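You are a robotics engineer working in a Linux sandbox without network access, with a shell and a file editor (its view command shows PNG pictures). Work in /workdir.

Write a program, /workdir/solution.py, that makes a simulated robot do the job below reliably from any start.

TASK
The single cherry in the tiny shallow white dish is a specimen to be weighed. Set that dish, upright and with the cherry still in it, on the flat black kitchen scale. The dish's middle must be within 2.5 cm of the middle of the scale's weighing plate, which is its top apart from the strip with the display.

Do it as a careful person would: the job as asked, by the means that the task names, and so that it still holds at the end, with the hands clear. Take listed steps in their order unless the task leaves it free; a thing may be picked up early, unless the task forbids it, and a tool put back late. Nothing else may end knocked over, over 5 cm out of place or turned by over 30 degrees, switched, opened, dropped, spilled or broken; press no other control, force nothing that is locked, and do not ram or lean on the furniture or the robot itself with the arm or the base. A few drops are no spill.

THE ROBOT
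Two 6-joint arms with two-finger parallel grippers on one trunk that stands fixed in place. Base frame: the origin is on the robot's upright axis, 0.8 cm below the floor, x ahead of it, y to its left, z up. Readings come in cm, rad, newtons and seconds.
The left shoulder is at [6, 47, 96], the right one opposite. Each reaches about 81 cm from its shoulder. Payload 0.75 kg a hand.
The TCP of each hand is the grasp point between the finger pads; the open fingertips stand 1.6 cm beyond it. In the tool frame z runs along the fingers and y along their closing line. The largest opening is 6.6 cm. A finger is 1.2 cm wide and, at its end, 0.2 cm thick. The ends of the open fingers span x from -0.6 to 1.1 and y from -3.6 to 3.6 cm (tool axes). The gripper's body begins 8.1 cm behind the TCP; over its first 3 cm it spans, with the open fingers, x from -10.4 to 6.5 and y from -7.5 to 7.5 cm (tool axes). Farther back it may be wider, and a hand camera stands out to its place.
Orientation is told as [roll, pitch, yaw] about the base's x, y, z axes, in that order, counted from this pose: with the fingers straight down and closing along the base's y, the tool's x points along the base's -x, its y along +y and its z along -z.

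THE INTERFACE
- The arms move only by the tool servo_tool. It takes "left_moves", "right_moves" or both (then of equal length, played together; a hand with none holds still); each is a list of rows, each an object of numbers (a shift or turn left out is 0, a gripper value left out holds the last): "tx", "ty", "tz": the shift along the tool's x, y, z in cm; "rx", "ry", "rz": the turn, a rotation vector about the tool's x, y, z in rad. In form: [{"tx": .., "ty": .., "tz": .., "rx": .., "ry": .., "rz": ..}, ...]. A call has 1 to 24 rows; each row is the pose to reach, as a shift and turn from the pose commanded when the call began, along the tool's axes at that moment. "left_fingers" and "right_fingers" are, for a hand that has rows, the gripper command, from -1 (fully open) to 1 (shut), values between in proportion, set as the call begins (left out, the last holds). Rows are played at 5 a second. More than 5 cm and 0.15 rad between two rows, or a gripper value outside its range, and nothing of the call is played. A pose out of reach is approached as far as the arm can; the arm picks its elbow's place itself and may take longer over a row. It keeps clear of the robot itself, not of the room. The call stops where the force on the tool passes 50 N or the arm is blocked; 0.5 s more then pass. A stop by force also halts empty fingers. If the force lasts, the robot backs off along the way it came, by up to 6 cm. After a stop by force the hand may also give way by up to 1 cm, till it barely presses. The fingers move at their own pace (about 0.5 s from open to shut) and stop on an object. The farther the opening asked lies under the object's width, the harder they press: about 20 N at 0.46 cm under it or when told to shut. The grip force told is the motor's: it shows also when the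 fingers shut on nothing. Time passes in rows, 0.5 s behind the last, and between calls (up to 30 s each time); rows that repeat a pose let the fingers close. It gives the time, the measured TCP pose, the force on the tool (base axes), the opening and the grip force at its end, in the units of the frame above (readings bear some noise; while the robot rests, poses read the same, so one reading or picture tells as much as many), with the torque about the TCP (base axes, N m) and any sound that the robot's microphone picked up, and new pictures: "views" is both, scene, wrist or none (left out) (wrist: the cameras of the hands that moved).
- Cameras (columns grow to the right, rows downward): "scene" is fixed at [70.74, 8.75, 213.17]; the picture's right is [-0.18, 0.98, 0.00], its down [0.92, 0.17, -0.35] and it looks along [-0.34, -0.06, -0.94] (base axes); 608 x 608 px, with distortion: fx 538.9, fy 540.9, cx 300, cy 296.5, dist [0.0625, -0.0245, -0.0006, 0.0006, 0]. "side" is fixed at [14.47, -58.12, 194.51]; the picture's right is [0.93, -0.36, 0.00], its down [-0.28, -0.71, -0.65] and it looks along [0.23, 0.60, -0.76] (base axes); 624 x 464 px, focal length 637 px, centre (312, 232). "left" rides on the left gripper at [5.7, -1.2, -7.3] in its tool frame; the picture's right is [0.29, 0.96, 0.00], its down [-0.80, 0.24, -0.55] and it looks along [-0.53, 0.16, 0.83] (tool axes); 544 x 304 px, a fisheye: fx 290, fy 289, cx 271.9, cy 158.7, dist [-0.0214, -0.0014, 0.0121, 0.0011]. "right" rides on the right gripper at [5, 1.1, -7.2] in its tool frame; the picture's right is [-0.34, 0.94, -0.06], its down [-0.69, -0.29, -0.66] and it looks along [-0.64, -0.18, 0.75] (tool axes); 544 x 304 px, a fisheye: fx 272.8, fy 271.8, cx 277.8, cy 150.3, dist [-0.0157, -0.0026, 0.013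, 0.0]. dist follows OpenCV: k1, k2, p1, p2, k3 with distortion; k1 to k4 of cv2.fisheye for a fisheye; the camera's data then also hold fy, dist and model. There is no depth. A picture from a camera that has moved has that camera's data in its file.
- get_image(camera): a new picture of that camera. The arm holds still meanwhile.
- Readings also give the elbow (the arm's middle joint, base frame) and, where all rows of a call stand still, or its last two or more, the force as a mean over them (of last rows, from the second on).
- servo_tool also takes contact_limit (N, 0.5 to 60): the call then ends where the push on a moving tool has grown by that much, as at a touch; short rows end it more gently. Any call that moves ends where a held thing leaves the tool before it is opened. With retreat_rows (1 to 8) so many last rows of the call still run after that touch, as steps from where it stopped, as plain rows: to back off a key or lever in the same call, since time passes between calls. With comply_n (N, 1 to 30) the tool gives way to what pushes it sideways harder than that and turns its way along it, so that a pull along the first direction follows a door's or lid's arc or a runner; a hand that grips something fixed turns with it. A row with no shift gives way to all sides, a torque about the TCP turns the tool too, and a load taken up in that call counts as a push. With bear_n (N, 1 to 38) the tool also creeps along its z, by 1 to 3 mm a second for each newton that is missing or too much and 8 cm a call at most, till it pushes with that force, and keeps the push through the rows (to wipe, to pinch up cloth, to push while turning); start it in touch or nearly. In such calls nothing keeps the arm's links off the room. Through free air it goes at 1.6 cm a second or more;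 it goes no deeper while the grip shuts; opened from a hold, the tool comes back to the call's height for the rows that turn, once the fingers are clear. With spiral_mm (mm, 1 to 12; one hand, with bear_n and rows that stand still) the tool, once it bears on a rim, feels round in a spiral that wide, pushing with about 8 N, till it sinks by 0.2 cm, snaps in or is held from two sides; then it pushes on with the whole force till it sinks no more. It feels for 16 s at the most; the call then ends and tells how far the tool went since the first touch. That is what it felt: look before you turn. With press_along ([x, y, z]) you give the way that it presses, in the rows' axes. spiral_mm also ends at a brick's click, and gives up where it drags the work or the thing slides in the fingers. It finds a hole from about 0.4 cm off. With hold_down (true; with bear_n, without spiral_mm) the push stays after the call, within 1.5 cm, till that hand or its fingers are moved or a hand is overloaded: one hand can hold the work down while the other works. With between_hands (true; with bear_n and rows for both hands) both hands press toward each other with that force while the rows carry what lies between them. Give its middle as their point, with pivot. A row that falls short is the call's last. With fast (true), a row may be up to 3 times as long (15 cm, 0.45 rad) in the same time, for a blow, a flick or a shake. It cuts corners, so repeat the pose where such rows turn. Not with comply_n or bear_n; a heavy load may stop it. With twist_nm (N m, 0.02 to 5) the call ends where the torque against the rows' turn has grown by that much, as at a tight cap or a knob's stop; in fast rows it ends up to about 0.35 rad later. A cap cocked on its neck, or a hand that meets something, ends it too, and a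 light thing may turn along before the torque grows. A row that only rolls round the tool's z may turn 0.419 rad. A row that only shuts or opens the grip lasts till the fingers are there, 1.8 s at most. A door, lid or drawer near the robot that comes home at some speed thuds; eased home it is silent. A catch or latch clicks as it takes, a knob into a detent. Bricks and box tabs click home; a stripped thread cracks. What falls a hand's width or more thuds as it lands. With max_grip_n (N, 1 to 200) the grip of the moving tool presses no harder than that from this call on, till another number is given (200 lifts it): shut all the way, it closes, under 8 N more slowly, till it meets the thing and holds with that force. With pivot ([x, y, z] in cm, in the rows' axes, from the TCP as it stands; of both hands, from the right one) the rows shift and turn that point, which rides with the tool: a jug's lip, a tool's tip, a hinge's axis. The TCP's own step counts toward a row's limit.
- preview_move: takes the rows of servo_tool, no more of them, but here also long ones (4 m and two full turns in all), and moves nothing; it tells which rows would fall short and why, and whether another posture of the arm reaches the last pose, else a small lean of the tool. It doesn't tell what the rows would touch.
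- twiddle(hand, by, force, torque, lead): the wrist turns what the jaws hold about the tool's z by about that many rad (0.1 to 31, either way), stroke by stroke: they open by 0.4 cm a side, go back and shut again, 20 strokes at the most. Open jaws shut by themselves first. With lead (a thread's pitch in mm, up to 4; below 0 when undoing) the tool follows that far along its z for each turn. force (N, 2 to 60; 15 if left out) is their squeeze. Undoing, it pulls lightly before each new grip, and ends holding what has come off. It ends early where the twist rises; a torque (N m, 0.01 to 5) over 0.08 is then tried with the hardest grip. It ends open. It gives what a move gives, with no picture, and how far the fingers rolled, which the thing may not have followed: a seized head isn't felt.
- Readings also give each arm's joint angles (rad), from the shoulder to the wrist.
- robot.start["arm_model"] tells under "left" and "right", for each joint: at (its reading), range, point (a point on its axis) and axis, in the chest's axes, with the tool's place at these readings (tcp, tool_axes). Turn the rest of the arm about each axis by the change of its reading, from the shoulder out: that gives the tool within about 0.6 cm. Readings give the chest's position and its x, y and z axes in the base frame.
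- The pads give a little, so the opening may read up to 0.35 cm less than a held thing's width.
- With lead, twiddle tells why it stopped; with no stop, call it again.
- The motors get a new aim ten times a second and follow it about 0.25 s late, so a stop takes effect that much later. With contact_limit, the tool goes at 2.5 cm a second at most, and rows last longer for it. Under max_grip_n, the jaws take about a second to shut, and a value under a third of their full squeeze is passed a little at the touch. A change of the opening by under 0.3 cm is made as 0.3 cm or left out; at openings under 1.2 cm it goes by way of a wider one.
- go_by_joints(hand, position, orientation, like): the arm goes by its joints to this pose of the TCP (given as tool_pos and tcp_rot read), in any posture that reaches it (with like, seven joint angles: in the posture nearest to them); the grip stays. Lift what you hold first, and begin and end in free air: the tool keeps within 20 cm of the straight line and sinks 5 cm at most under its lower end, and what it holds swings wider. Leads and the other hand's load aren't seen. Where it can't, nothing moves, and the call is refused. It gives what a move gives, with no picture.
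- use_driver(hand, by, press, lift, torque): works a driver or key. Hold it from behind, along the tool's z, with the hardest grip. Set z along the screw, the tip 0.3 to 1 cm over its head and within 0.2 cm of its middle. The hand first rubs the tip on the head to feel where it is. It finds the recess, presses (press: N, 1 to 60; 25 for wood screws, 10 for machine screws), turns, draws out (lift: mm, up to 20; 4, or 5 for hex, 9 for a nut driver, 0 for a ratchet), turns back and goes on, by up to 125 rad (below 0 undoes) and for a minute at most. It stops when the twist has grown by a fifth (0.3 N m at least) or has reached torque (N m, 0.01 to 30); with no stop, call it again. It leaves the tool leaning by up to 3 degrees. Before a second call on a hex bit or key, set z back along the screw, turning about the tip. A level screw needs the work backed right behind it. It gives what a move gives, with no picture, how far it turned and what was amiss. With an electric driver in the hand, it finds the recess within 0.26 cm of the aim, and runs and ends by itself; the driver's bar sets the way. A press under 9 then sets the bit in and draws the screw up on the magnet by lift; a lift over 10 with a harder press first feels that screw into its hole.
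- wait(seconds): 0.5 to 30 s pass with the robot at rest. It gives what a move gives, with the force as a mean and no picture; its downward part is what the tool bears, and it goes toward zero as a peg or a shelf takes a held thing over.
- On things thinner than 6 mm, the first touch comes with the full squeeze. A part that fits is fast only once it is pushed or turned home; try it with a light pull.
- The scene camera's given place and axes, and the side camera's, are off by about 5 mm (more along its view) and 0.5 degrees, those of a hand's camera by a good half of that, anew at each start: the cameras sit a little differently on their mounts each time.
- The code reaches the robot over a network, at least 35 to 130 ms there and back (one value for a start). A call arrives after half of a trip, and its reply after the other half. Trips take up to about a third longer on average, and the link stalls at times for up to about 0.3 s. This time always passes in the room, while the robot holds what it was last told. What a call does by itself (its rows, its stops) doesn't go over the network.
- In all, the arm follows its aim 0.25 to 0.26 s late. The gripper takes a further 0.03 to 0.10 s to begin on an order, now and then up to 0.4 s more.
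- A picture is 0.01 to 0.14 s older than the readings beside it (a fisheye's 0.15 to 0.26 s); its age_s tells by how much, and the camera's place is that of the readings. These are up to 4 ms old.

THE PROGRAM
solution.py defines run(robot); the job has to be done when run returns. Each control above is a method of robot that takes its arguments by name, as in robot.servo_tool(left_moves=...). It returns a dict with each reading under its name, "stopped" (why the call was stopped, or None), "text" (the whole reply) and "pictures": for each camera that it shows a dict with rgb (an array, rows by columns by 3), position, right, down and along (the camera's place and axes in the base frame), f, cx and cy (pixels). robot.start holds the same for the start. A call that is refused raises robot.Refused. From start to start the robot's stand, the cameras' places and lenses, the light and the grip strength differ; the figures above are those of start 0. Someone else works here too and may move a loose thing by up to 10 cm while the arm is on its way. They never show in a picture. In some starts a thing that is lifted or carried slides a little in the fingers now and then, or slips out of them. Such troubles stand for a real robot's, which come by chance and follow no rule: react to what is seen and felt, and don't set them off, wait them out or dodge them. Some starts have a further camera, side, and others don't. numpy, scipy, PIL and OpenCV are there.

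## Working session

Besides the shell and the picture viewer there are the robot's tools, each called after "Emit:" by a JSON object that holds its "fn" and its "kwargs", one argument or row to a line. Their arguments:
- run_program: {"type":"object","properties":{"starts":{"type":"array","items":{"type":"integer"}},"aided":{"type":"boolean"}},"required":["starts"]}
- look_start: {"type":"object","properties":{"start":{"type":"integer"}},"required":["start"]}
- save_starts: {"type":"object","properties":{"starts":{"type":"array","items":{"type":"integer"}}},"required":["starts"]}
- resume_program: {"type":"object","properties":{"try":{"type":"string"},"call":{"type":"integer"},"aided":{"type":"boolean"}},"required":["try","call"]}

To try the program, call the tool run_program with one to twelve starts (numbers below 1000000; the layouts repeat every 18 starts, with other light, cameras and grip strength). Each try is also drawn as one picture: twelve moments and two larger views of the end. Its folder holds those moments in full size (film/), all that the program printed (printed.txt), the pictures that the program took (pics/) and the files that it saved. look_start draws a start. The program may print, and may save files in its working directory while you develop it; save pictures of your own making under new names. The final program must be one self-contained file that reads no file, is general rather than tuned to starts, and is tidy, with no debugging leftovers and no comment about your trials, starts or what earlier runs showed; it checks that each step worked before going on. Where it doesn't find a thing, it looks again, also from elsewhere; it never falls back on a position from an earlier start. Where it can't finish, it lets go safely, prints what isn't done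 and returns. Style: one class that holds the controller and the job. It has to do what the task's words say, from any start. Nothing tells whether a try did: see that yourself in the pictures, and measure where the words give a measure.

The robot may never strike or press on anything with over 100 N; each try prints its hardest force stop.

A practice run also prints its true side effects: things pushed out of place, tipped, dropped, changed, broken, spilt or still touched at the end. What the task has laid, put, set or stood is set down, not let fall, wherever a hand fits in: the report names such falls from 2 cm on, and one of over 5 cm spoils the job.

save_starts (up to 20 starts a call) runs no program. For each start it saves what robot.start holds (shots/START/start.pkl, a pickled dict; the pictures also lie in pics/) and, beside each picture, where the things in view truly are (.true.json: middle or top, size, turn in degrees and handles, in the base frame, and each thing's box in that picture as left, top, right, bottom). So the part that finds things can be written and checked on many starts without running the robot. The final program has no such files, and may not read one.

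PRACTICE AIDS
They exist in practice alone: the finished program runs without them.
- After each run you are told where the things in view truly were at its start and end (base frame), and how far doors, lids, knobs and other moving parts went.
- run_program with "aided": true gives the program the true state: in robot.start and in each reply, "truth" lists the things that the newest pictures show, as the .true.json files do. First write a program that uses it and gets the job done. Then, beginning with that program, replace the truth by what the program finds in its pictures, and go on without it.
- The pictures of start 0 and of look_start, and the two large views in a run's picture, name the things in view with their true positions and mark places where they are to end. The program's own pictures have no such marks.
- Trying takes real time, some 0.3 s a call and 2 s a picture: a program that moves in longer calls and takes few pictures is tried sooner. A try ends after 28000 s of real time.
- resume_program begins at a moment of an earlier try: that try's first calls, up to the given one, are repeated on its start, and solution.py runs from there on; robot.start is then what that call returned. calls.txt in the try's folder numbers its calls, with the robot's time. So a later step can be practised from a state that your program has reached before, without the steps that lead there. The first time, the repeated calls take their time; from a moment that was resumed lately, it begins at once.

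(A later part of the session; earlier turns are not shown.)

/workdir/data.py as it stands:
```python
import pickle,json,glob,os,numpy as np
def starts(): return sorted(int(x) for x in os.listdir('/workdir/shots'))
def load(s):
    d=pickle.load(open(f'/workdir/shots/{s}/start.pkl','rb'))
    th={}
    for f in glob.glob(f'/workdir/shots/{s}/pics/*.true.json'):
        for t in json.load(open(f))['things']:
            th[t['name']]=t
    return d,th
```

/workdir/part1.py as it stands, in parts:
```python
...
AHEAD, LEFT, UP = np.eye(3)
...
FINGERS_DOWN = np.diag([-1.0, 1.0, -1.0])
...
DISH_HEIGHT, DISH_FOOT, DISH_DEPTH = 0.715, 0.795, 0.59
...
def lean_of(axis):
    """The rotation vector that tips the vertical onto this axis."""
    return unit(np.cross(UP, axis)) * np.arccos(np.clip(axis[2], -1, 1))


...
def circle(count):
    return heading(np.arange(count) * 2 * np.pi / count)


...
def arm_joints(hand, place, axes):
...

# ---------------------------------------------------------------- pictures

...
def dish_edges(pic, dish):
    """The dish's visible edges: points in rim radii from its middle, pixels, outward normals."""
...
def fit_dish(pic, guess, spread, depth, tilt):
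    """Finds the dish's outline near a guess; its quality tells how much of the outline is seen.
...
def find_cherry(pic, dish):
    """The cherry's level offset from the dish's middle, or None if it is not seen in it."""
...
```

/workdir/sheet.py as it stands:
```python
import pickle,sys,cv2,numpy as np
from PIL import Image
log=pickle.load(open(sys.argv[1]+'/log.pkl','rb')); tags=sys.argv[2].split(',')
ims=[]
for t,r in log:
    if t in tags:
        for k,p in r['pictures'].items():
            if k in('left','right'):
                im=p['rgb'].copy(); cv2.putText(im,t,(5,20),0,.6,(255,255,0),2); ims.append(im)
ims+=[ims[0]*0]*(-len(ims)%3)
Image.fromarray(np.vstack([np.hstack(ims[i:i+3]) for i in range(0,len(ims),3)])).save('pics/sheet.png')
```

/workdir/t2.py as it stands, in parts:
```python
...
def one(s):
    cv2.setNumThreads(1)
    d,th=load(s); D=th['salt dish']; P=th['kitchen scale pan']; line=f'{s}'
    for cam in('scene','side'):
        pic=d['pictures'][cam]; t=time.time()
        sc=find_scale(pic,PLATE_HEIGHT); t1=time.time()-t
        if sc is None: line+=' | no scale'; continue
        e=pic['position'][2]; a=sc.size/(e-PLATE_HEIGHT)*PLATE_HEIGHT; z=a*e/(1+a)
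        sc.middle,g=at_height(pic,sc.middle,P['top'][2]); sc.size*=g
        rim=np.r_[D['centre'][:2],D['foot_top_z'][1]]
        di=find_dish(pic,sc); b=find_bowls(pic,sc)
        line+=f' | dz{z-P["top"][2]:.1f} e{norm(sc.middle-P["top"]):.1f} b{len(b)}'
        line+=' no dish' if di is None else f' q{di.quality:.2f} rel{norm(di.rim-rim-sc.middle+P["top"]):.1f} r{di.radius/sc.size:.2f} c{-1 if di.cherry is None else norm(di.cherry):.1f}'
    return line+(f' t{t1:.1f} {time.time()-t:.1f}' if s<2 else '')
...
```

```bash
cd /workdir && cat runs/005_start7/printed.txt | cut -c1-220; python3 sheet.py runs/004_start2 look1,look2,look3,look4,down,down2,shut,lift,carry,open,away
```

```text
1.4 dc [   0.    51.5 -189.2    0.   137.7    0. ] dm [  -0.8   44.7 -183.5   -0.   138.8   -0.8] off [ 0.8  6.8 -5.7  0.  -1.1  0.8] [-0.2 -0.   0. ] [-9.7, -0.1, -13.5] None
5.4 dc [-602.1  863.1 -795.9   -0.  -776.3   -2.1] dm [-600.7  891.9 -837.7    6.3 -742.2    0.6] off [ -0.6 -22.   36.2  -6.4 -35.1  -1.8] [ 0.1  0.1 -0.3] [-22.8, 15.5, -13.6] None
6.4 dc [0. 0. 0. 0. 0. 0.] dm [  0.6  -1.    2.4  -0.4 -11.4   0.5] off [ -1.2 -21.   33.7  -5.9 -23.7  -2.3] [ 0.2  0.1 -0.2] [-2.9, 2.2, 1.1] None
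7.4 dc [0. 0. 0. 0. 0. 0.] dm [0. 0. 0. 0. 0. 0.] off [ -1.2 -21.   33.7  -5.9 -23.7  -2.3] [ 0.2  0.1 -0.2] [-3.0, 2.9, 1.3] None
8.6 dc [   0.   -46.7  151.9    0.  -105.2   -0. ] dm [  -0.9  -16.4  162.9   -1.2 -113.5   -0.8] off [ -0.3 -51.3  22.8  -4.8 -15.4  -1.6] [ 0.6 -0.3 -2.5] [27.9, -18.6, 12.0] None
9.8 dc [  0.  -27.1 114.4   0.  -87.3  -0. ] dm [ -0.7 -31.  122.8   0.7 -91.9  -1.3] off [  0.4 -47.5  14.4  -5.5 -10.9  -0.2] [ 0.5 -0.3 -2.5] [26.0, -16.8, 9.0] None
10.9 dc [  0.    5.5 -26.3  -0.   20.8   0. ] dm [-0.2 -0.5 -7.  -0.8 12.5 -1.3] off [  0.7 -41.5  -4.9  -4.7  -2.6   1.1] [ 0.4 -0.2 -2.8] [-1.6, 1.2, -8.0] None
12.2 dc [  0.    6.3 -27.7   0.   21.4  -0. ] dm [ -0.4   1.3 -29.4   0.2  23.   -0.3] off [  1.1 -36.5  -3.2  -4.9  -4.3   1.4] [ 0.3 -0.2 -2.5] [-4.8, 4.4, -9.3] None
13.3 dc [  0.    7.2 -29.3  -0.   22.1   0. ] dm [ -0.1  -1.9 -27.6  -0.   18.5   0. ] off [  1.1 -27.5  -4.9  -4.9  -0.7   1.4] [ 0.3 -0.2 -1.9] [-10.2, 6.1, -10.8] None
14.5 dc [  0.    8.1 -31.2  -0.   23.    0. ] dm [ -0.2   0.7 -30.5   1.2  22.8  -0.5] off [  1.3 -20.   -5.5  -6.1  -0.4   1.9] [ 0.2 -0.1 -1.5] [-12.2, 9.0, -11.0] None
15.7 dc [  0.    9.3 -33.3   0.   24.1  -0. ] dm [  0.3  -0.1 -32.6  -1.4  23.7   0.9] off [  1.  -10.6  -6.3  -4.7  -0.1   1. ] [ 0.1 -0.1 -0.9] [-17.5, 13.2, -13.1] None
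16.9 dc [  0.   10.7 -36.   -0.   25.3   0. ] dm [ -0.6   3.7 -39.4   1.4  29.7  -0.8] off [ 1.6 -3.6 -2.9 -6.1 -4.5  1.8] [-0.   0.  -0.4] [-23.2, 16.1, -13.5] None
18.1 dc [  0.   26.8 -82.6   0.   55.8  -0. ] dm [  0.7  21.7 -74.1  -1.6  50.4   1.3] off [  0.9   1.5 -11.4  -4.5   0.9   0.5] [-0.   0.1 -0.4] [-23.5, 16.8, -15.6] None
19.3 dc [   0.    38.9 -106.6    0.    67.7   -0. ] dm [  -0.3   42.2 -112.5    1.4   70.3   -1.8] off [ 1.2 -1.8 -5.5 -5.9 -1.8  2.3] [ 0.   0.  -0.3] [-23.8, 17.5, -15.9] None
20.5 dc [0. 0. 0. 0. 0. 0.] dm [0. 0. 0. 0. 0. 0.] off [ 1.2 -1.8 -5.5 -5.9 -1.8  2.3] [ 0.   0.  -0.3] [-23.2, 16.8, -15.5] None
21.7 dc [  0.  -21.6  57.5  -0.  -35.9  -0. ] dm [ -0.3  -1.   31.9   0.2 -24.   -0.4] off [  1.4 -22.4  20.1  -6.1 -13.7   2.7] [ 0.2 -0.1 -0.8] [12.4, -7.6, 11.0] None
22.9 dc [  0.  -17.3  49.1  -0.  -31.7   0. ] dm [  0.5  -6.7  63.6  -1.5 -39.9   2.1] off [  1.  -33.    5.6  -4.6  -5.6   0.6] [ 0.4 -0.3 -1.9] [23.1, -15.8, 13.6] None
24.1 dc [  0.  -14.5  43.4   0.  -28.9  -0. ] dm [ -0.2  -1.4  35.3   0.2 -22.9  -0.3] off [  1.2 -46.1  13.7  -4.8 -11.6   0.9] [ 0.5 -0.4 -2.5] [28.0, -19.8, 12.8] None
25.3 dc [  0.  -12.3  39.2  -0.  -26.9   0. ] dm [ -0.2 -17.7  51.6   0.2 -33.9  -0.4] off [  1.4 -40.7   1.3  -5.   -4.6   1.3] [ 0.5 -0.3 -2.5] [28.3, -18.9, 13.4] None
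26.5 dc [  0.  -10.7  36.    0.  -25.3  -0. ] dm [  0.4  -5.6  25.4  -0.2 -19.8   0.3] off [  1.  -45.8  11.9  -4.7 -10.1   1. ] [ 0.5 -0.3 -2.5] [27.4, -17.7, 12.4] None
27.7 dc [  0.   -9.3  33.3  -0.  -24.1   0. ] dm [ -0.4 -12.   35.6   0.3 -25.6  -0.6] off [  1.4 -43.1   9.7  -5.   -8.6   1.5] [ 0.5 -0.3 -2.4] [21.3, -14.6, 7.4] None
28.9 dc [  0.  -15.3  60.5   0.  -45.2  -0. ] dm [ -0.1 -15.9  63.9   0.2 -46.   -0.3] off [  1.5 -42.5   6.3  -5.2  -7.8   1.9] [ 0.4 -0.3 -2.5] [26.1, -17.5, 9.7] None
30.1 dc [0. 0. 0. 0. 0. 0.] dm [0. 0. 0. 0. 0. 0.] off [  1.5 -42.5   6.3  -5.2  -7.8   1.9] [ 0.4 -0.3 -2.5] [26.7, -17.0, 10.1] None
31.1 dc [10.  0.  0. 10. 10. 10.] dm [ 9.2 -1.4  3.8  1.1  7.4 14.1] off [  2.3 -41.    2.4   3.6  -5.2  -2.2] [ 0.3 -0.5 -2.5] [11.6, -8.7, 1.7] None
32.1 dc [10.  0.  0. 10. 10. 10.] dm [ 6.4  0.7 -1.5 20.1 11.2  2.5] off [  5.9 -41.8   4.   -6.4  -6.5   5.3] [ 0.3 -0.5 -2.5] [1.5, -0.6, -4.7] None
33.1 dc [10.  0.  0. 10. 10. 10.] dm [11.4 -3.1  7.4 14.   6.5 12. ] off [  4.5 -38.7  -3.4 -10.4  -2.9   3.3] [ 0.3 -0.3 -2.6] [6.1, -4.2, -3.1] None
34.1 dc [10.  0.  0. 10. 10. 10.] dm [10.6  1.8 -3.6 -1.9 14.7 16.2] off [  3.9 -40.5   0.2   1.6  -7.7  -3. ] [ 0.2 -0.4 -2.6] [0.7, -0.8, -6.5] None
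35.0 dc [10.  0.  0. 10. 10. 10.] dm [ 8.4 -1.5  0.4 16.7  2.9  0.5] off [  5.5 -39.   -0.2  -5.1  -0.6   6.5] [ 0.3 -0.5 -2.4] [15.9, -10.8, 3.8] None
36.0 dc [-10.   0.   0. -10. -10. -10.] dm [-4.5  1.9 -3.6 -7.   1.4 -0.9] off [  0.  -40.9   3.4  -8.1 -11.9  -2.5] [ 0.4 -0.1 -2.5] [3.1, -1.0, -4.2] None
37.0 dc [-10.   0.   0. -10. -10. -10.] dm [-10.8  -0.6  -0.3  -8.6  -6.5 -13.4] off [  0.9 -40.3   3.7  -9.4 -15.4   0.9] [ 0.3 -0.1 -2.5] [-2.9, 3.5, -7.2] None
38.0 dc [-10.   0.   0. -10. -10. -10.] dm [ -9.   -1.1   2.4 -13.7 -14.5  -3.3] off [ -0.2 -39.1   1.3  -5.7 -10.9  -5.8] [ 0.4 -0.1 -2.5] [8.7, -5.1, 0.1] None
39.0 dc [-10.   0.   0. -10. -10. -10.] dm [-12.5  -0.4   0.7  -1.3 -10.4 -18.8] off [  2.4 -38.7   0.6 -14.4 -10.5   3. ] [ 0.4 -0.1 -2.5] [9.5, -5.6, 0.9] None
40.0 dc [-10.   0.   0. -10. -10. -10.] dm [ -8.7  -1.3  -1.3 -14.4 -13.   -7.4] off [  1.1 -37.4   1.9 -10.   -7.5   0.4] [ 0.4 -0.1 -2.3] [22.5, -14.0, 8.0] None
```

View /workdir/pics/sheet.png

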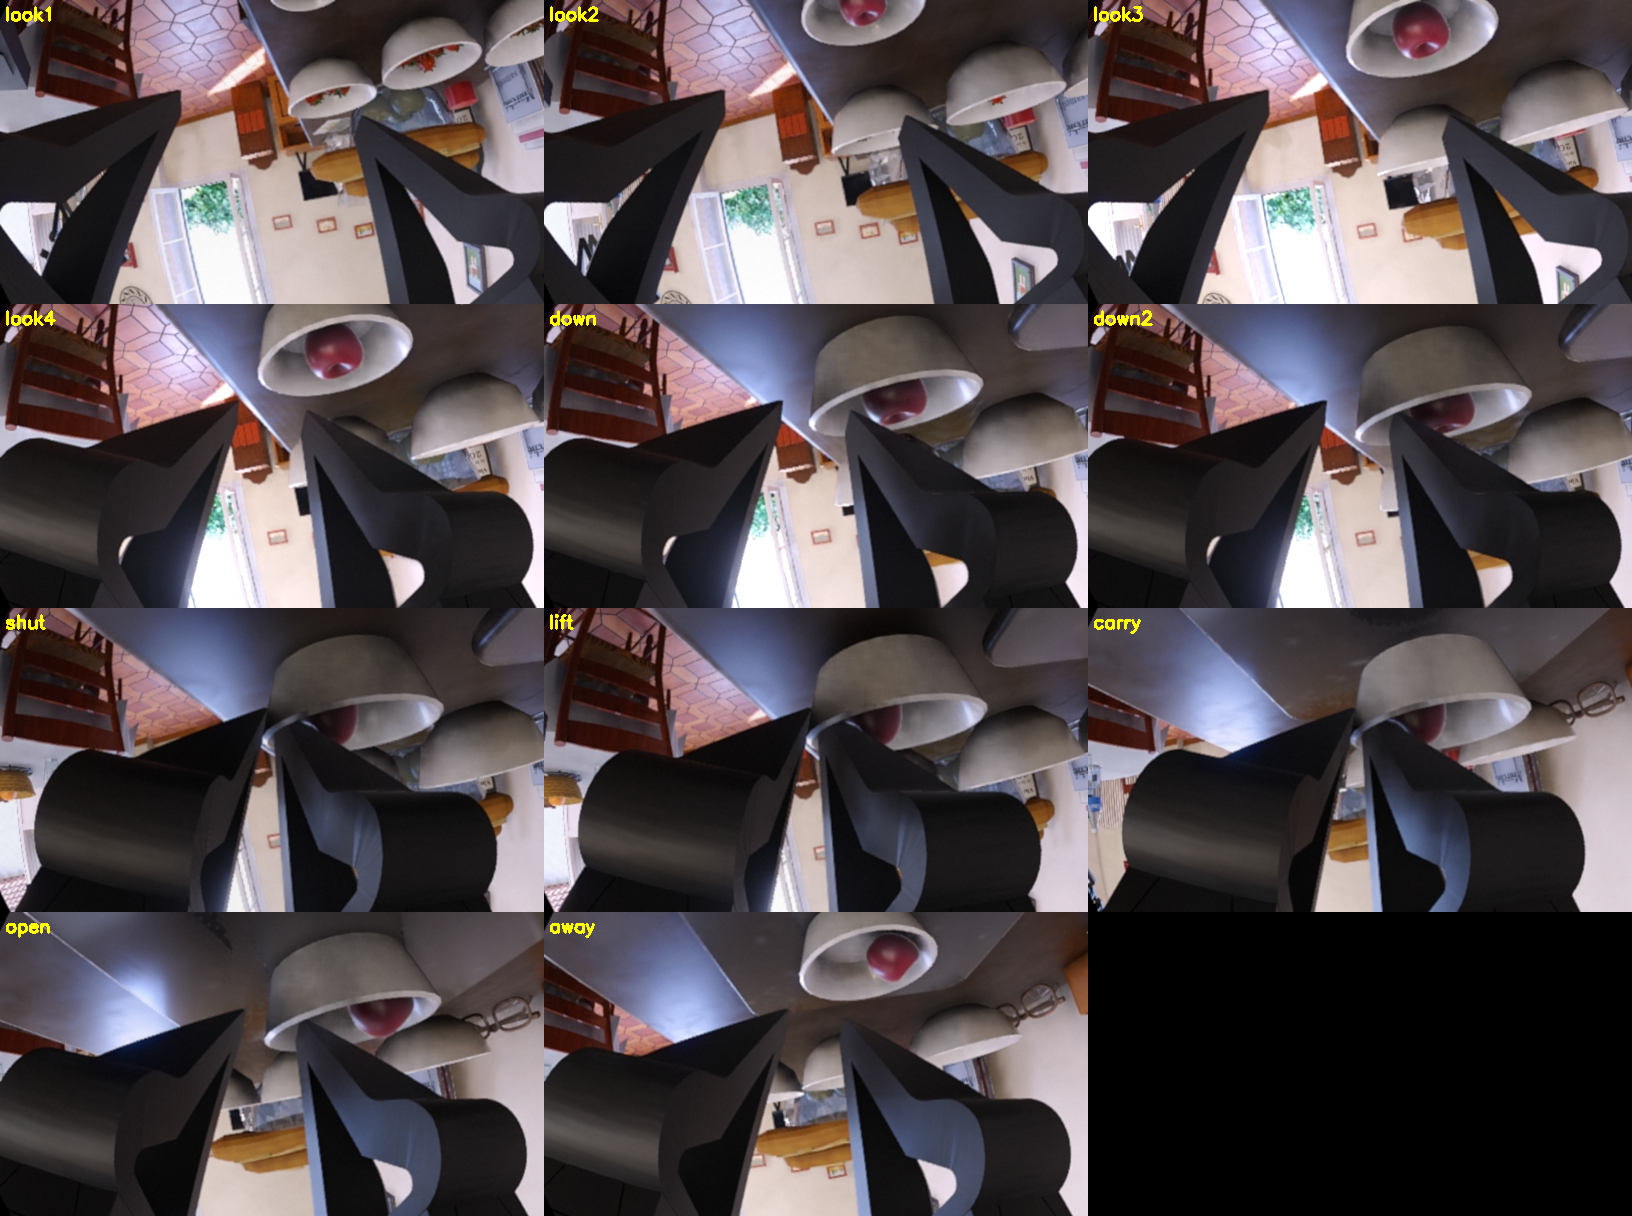

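View /workdir/runs/004_start2/film.png

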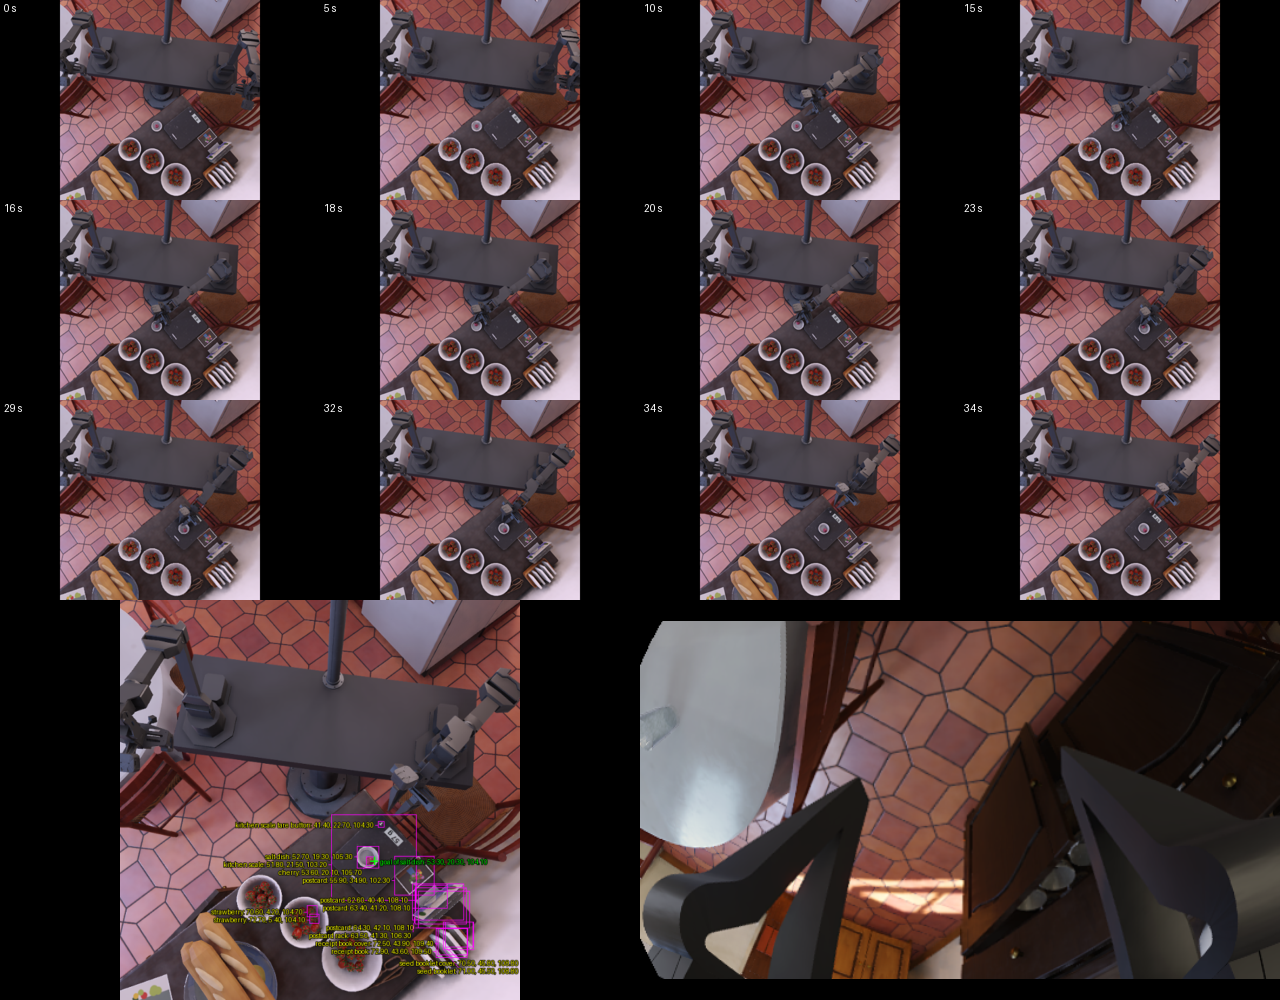

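```bash
cd /workdir && cat > t4.py <<'E'
import pickle,sys,time
from part1 import *
from PIL import Image
np.set_printoptions(precision=2,suppress=True,linewidth=200)
rng=np.random.default_rng(0)
ims=[]
for run,h in (('runs/004_start2','left'),('runs/004_start0','right')):
    for tag,r in pickle.load(open(run+'/log.pkl','rb')):
        if tag not in('look1','look2','look3','look4','down','shut','carry','open','away') or h not in r['pictures']: continue
        pic=r['pictures'][h]; D=[t for t in r['truth'] if t['name']=='salt dish']
        if not D: continue
        D=D[0]; rad=D['size'][0]/2 if tag=='look1' else rad
        rim=np.r_[D['centre'][:2],D['centre'][2]+DISH_HEIGHT*rad/2]
        far=tag in('look1','look2')
        g=Record(rim=rim+rng.normal(size=3)*(1 if far else .2),axis=UP,radius=rad)
        t=time.time(); f=fit_dish(pic,g,*((5,4,.13) if far else (1.5,1.5,.13))); t=time.time()-t
        print(tag,'q%.2f'%f.quality,f.rim-rim,np.degrees(lean_of(f.axis)),'t%.1f'%t,find_cherry(pic,f))
        im=pic['rgb'].copy()
        for p in dish_edges(pic,f)[1]: cv2.circle(im,tuple(np.int32(np.rint(p))),1,(0,255,0),-1)
        cv2.putText(im,tag,(5,20),0,.6,(255,255,0),2); ims.append(im)
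ims+=[ims[0]*0]*(-len(ims)%3)
Image.fromarray(np.vstack([np.hstack(ims[i:i+3])[:200] for i in range(0,len(ims),3)])).save('pics/sheet.png')
E
export OMP_NUM_THREADS=1 OPENBLAS_NUM_THREADS=1; python3 t4.py
```

```text
look1 q0.33 [-0.01 -9.4   0.41] [-1.58 -2.37  0.  ] t0.4 None
look2 q0.60 [ 4.69 -4.24  4.34] [-0.46  1.55  0.  ] t0.5 None
look3 q0.56 [-0.03  0.47 -1.  ] [ 0.69  2.63 -0.  ] t0.4 [ 0.35 -0.21  0.  ]
look4 q0.71 [ 0.    0.47 -1.  ] [ 0.68  2.6  -0.  ] t0.4 [ 0.46 -0.23  0.  ]
down q0.76 [ 0.08  0.31 -0.98] [ 0.58  2.27 -0.  ] t0.4 [ 1.   -0.33  0.  ]
shut q0.65 [-0.04  0.31 -0.92] [ 0.69 -1.63  0.  ] t0.4 [ 0.4  -0.84  0.  ]
carry q0.69 [-0.05  0.18 -1.02] [ 0.65 -0.68  0.  ] t0.4 [ 0.66 -0.78  0.  ]
open q0.74 [ 0.04  0.1  -0.93] [ 0.2   2.26 -0.  ] t0.4 [1.31 0.84 0.  ]
away q0.73 [-0.12  0.39 -0.92] [ 0.27  2.62 -0.  ] t0.4 [1.   0.95 0.  ]
look1 q0.45 [0.82 1.54 4.78] [ 19.72 -28.02   0.  ] t0.4 None
look2 q0.39 [5.12 3.97 1.22] [ 15.89 -31.28   0.  ] t0.5 None
look3 q0.66 [ 0.68 -0.33 -0.76] [ 0.5   2.53 -0.  ] t0.4 [0.63 0.36 0.  ]
look4 q0.67 [ 0.69 -0.35 -0.72] [ 0.5  2.5 -0. ] t0.4 [0.64 0.34 0.  ]
down q0.71 [ 0.89 -0.43 -0.66] [ 0.65  2.   -0.  ] t0.4 [1.57 0.87 0.  ]
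shut q0.71 [ 0.92 -0.47 -0.61] [ 0.   -0.37  0.  ] t0.4 [1.1  1.34 0.  ]
carry q0.55 [ 0.85 -0.28 -0.45] [ 0.89 -0.52  0.  ] t0.4 [1.03 1.31 0.  ]
open q0.61 [ 1.56 -0.15 -0.97] [-3.4  9.1  0. ] t0.4 None
away q0.25 [-0.9  -0.06  2.18] [-6.65  6.25  0.  ] t0.4 [-0.83 -1.59  0.  ]
```

View /workdir/pics/sheet.png

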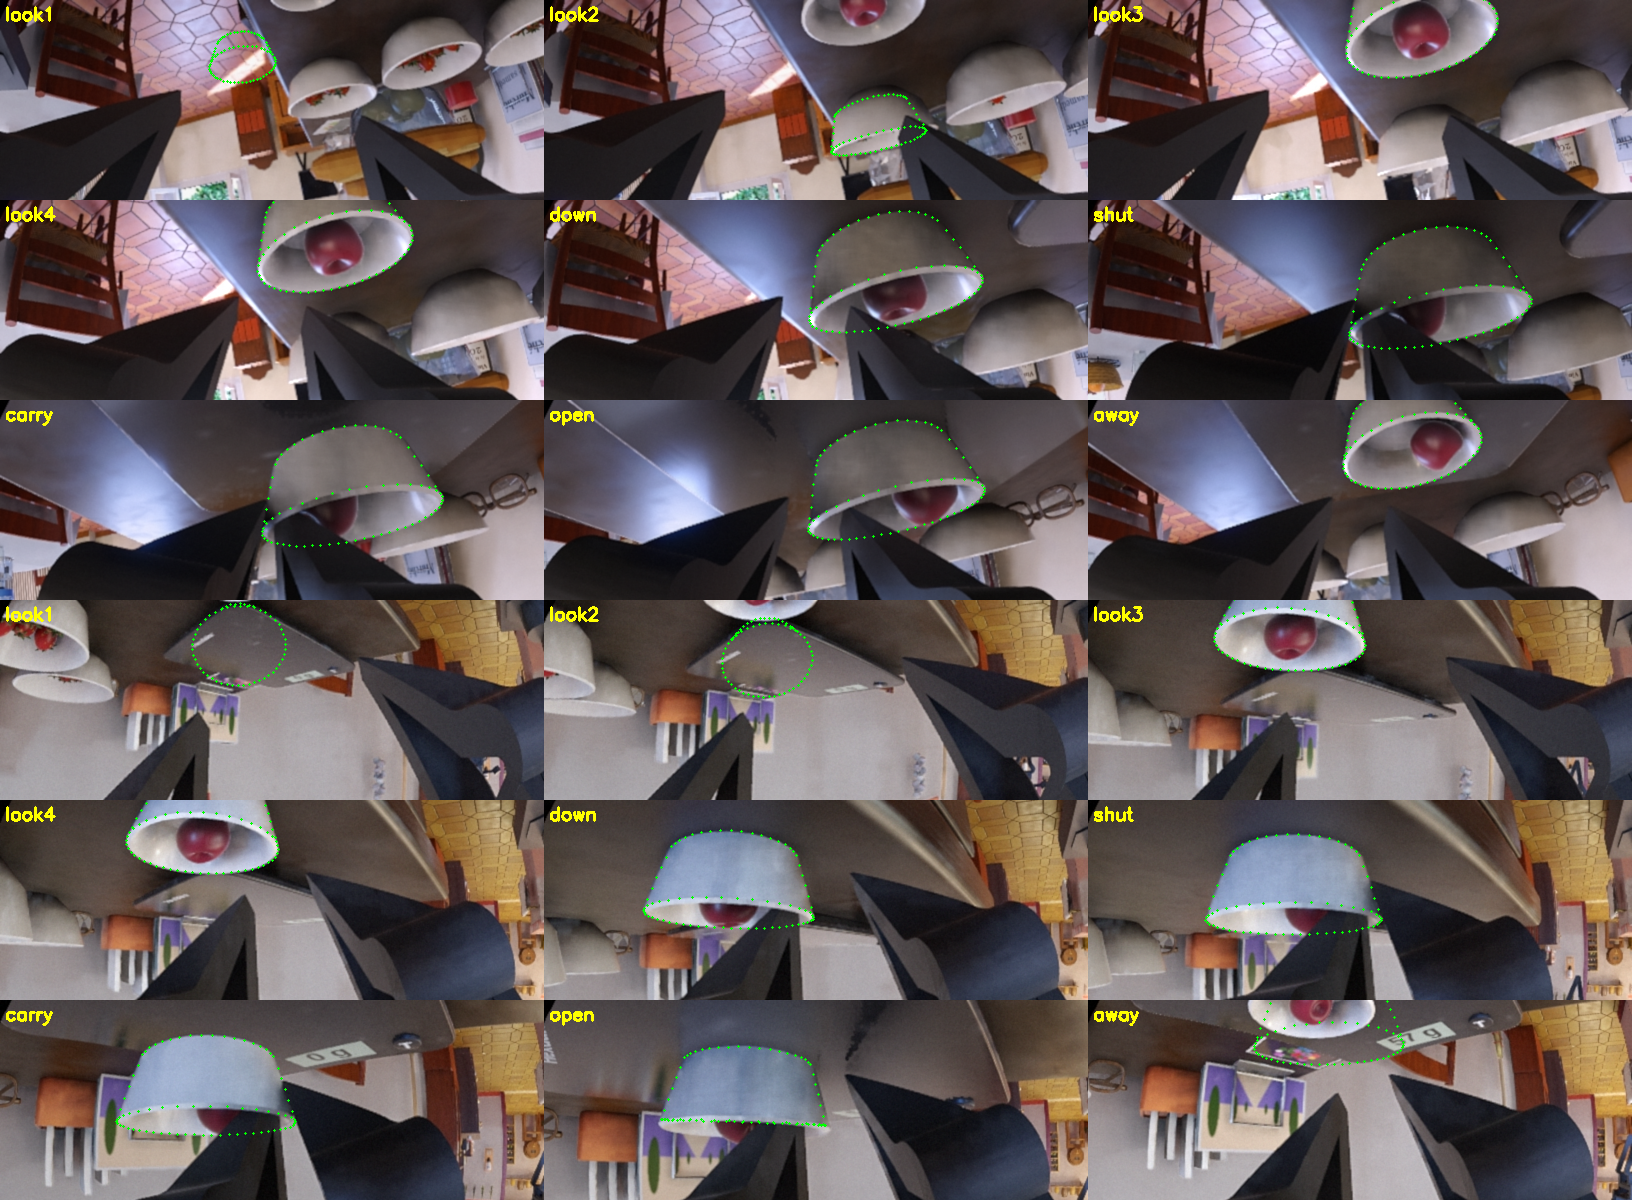

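```bash
cd /workdir && python3 - <<'E'
from data import *
d,th=load(0)
for j in d['arm_model']['left']['joints'] if 'joints' in d['arm_model']['left'] else d['arm_model']['left'].items(): print(j)
print({k:(type(v).__name__) for k,v in d['pictures']['left'].items()})
print([(k,v.get('size'),v.get('centre',v.get('top'))) for k,v in th.items() if 'straw' not in k])
from part1 import *
np.set_printoptions(precision=2,suppress=True,linewidth=200)
for h in('left','right'):
    A=[]
    for s in starts():
        d,th=load(s); p=np.array(d[h+'_tool_pos']); R=Rotation.from_euler('xyz',d[h+'_tcp_rot']).as_matrix()@FINGERS_DOWN; c=d['pictures'][h]
        A.append(np.r_[(c['position']-p)@R,np.array(c['along'])@R,np.array(c['down'])@R,c['f']])
        if s<18: print(s,h,p,arm_joints(h,p,R))
    A=np.array(A); print(A.min(0),'\n',A.max(0))
E
```

```text
('at', [0.00192, -0.33632, 0.0, 1.5872, -0.00192, 1.90084, 0.00192])
('range', [[-3.05433, 3.05433], [-1.81514, 1.22173], [0.0, 0.0], [0.03491, 3.10669], [-3.05433, 3.05433], [-1.8326, 2.19911], [-3.05433, 3.05433]])
('point', [[6.0, 47.0, -4.81], [6.0, 47.0, 0.0], [6.0, 47.0, 0.0], [1.72, 47.01, 30.28], [20.7, 46.97, 36.57], [30.2, 46.95, 39.72], [30.09, 46.97, 29.25]])
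('axis', [[0.0, 0.0, -1.0], [0.0019, 1.0, 0.0], [0.0, 0.0, 0.0], [0.0019, 1.0, 0.0], [-0.9493, 0.0018, -0.3145], [0.0013, 1.0, 0.0018], [0.0102, -0.0018, 0.9999]])
('slides', [False, False, False, False, False, False, False])
('tcp', [30.0, 46.99, 19.75])
('tool_axes', [[-1.0, -0.0015, 0.0094], [-0.0015, 1.0, 0.0018], [-0.0094, 0.0018, -1.0]])
{'position': 'ndarray', 'right': 'ndarray', 'down': 'ndarray', 'along': 'ndarray', 'f': 'float', 'cx': 'float', 'cy': 'float', 'fy': 'float', 'dist': 'ndarray', 'model': 'str', 'age_s': 'float', 'rgb': 'ndarray'}
[('salt dish', [6.8, 6.6, 2.4], [41.9, -13.9, 108.2]), ('kitchen scale pan', [15.5, 14.9], [53.9, -1.5, 108.9]), ('dessert bowl', [13.6, 13.2, 6.3], [42.9, -35.2, 110.1]), ('russet apple', [7.0, 7.0, 6.0], [53.4, -54.3, 110.4]), ('half baguette', None, [55.6, -48.7, 121.1]), ('glass fruit bowl', [25.1, 24.4, 11.8], [57.8, -54.3, 112.9])]
0 left [ 30.01  46.99 115.77] [-0.   -1.71  1.39  0.    1.9  -0.  ]
1 left [ 14.38  72.01 122.56] [ 1.25 -1.53  0.97 -0.    2.15  1.25]
2 left [ 29.98  47.02 115.75] [ 0.   -1.71  1.39 -0.    1.9   0.  ]
3 left [ 14.59  72.78 122.81] [ 1.25 -1.49  0.91  0.    2.17  1.25]
4 left [ 30.01  47.06 115.72] [ 0.   -1.71  1.39  0.    1.9   0.  ]
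5 left [ 14.39  71.94 115.47] [ 1.25 -1.64  1.33  0.    1.89  1.25]
6 left [ 30.55  17.94 116.24] [-0.87 -1.22  0.82 -0.    1.98 -0.87]
7 left [ 30.02  47.05 115.74] [ 0.   -1.71  1.39  0.    1.9   0.  ]
8 left [ 30.01  46.97 115.81] [-0.   -1.71  1.39  0.    1.9  -0.  ]
9 left [ 33.18  35.96 113.33] [-0.39 -1.56  1.34 -0.    1.81 -0.39]
10 left [ 29.97  47.01 115.7 ] [ 0.   -1.71  1.39  0.    1.9   0.  ]
11 left [ 30.05  47.   115.72] [ 0.   -1.71  1.39  0.    1.9   0.  ]
12 left [ 30.03  46.97 115.69] [-0.   -1.71  1.39  0.    1.9  -0.  ]
13 left [ 30.01  47.01 115.75] [ 0.   -1.71  1.39 -0.    1.9   0.  ]
14 left [ 29.98  46.95 115.79] [-0.   -1.71  1.39  0.    1.9  -0.  ]
15 left [ 30.03  47.08 115.75] [ 0.   -1.71  1.39 -0.    1.9  -0.  ]
16 left [ 30.02  47.05 115.78] [ 0.   -1.71  1.39 -0.    1.9   0.  ]
17 left [ 29.99  47.03 115.75] [ 0.   -1.71  1.39 -0.    1.9   0.  ]
[  4.4   -1.85  -7.44  -0.65   0.08   0.75  -0.83   0.1   -0.66 243.2 ] 
 [  5.66  -0.53  -6.84  -0.51   0.22   0.85  -0.71   0.29  -0.53 301.5 ]
0 right [ 30.01 -47.08 115.8 ] [-0.   -1.71  1.39 -0.    1.9  -0.  ]
1 right [ 30.03 -46.98 115.75] [ 0.   -1.71  1.39 -0.    1.9   0.  ]
2 right [ 30.   -47.03 115.72] [ 0.   -1.71  1.39 -0.    1.9  -0.  ]
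3 right [ 30.05 -47.01 115.78] [-0.   -1.71  1.39 -0.    1.9  -0.  ]
4 right [ 30.01 -47.03 115.72] [-0.   -1.71  1.39  0.    1.9  -0.  ]
5 right [ 30.   -46.98 115.75] [-0.   -1.71  1.39  0.    1.9   0.  ]
6 right [ 26.53 -11.82 116.22] [ 1.04 -1.1   0.65  0.    2.03  1.04]
7 right [ 27.66 -22.21 115.  ] [ 0.85 -1.43  1.13 -0.    1.88  0.85]
8 right [ 30.   -46.97 115.82] [-0.   -1.71  1.39  0.    1.9   0.  ]
9 right [ 30.02 -47.08 115.69] [-0.   -1.71  1.39 -0.    1.9  -0.  ]
10 right [ 30.   -47.04 115.79] [ 0.   -1.71  1.39 -0.    1.9  -0.  ]
11 right [ 30.02 -46.97 115.75] [-0.   -1.71  1.39  0.    1.9   0.  ]
12 right [ 30.02 -46.95 115.78] [ 0.   -1.71  1.39  0.    1.9   0.  ]
13 right [ 30.02 -47.01 115.73] [ 0.   -1.71  1.39 -0.    1.9   0.  ]
14 right [ 30.01 -47.02 115.74] [-0.   -1.71  1.39  0.    1.9   0.  ]
15 right [ 30.02 -46.99 115.7 ] [-0.   -1.71  1.39  0.    1.9  -0.  ]
16 right [ 30.04 -46.95 115.77] [ 0.   -1.71  1.39  0.    1.9  -0.  ]
17 right [ 30.   -46.98 115.82] [-0.   -1.71  1.39  0.    1.9   0.  ]
[  4.58   0.53  -7.46  -0.64  -0.22   0.75  -0.83  -0.31  -0.66 253.6 ] 
 [  5.86   1.94  -6.84  -0.51  -0.07   0.85  -0.69  -0.1   -0.52 302.6 ]
```

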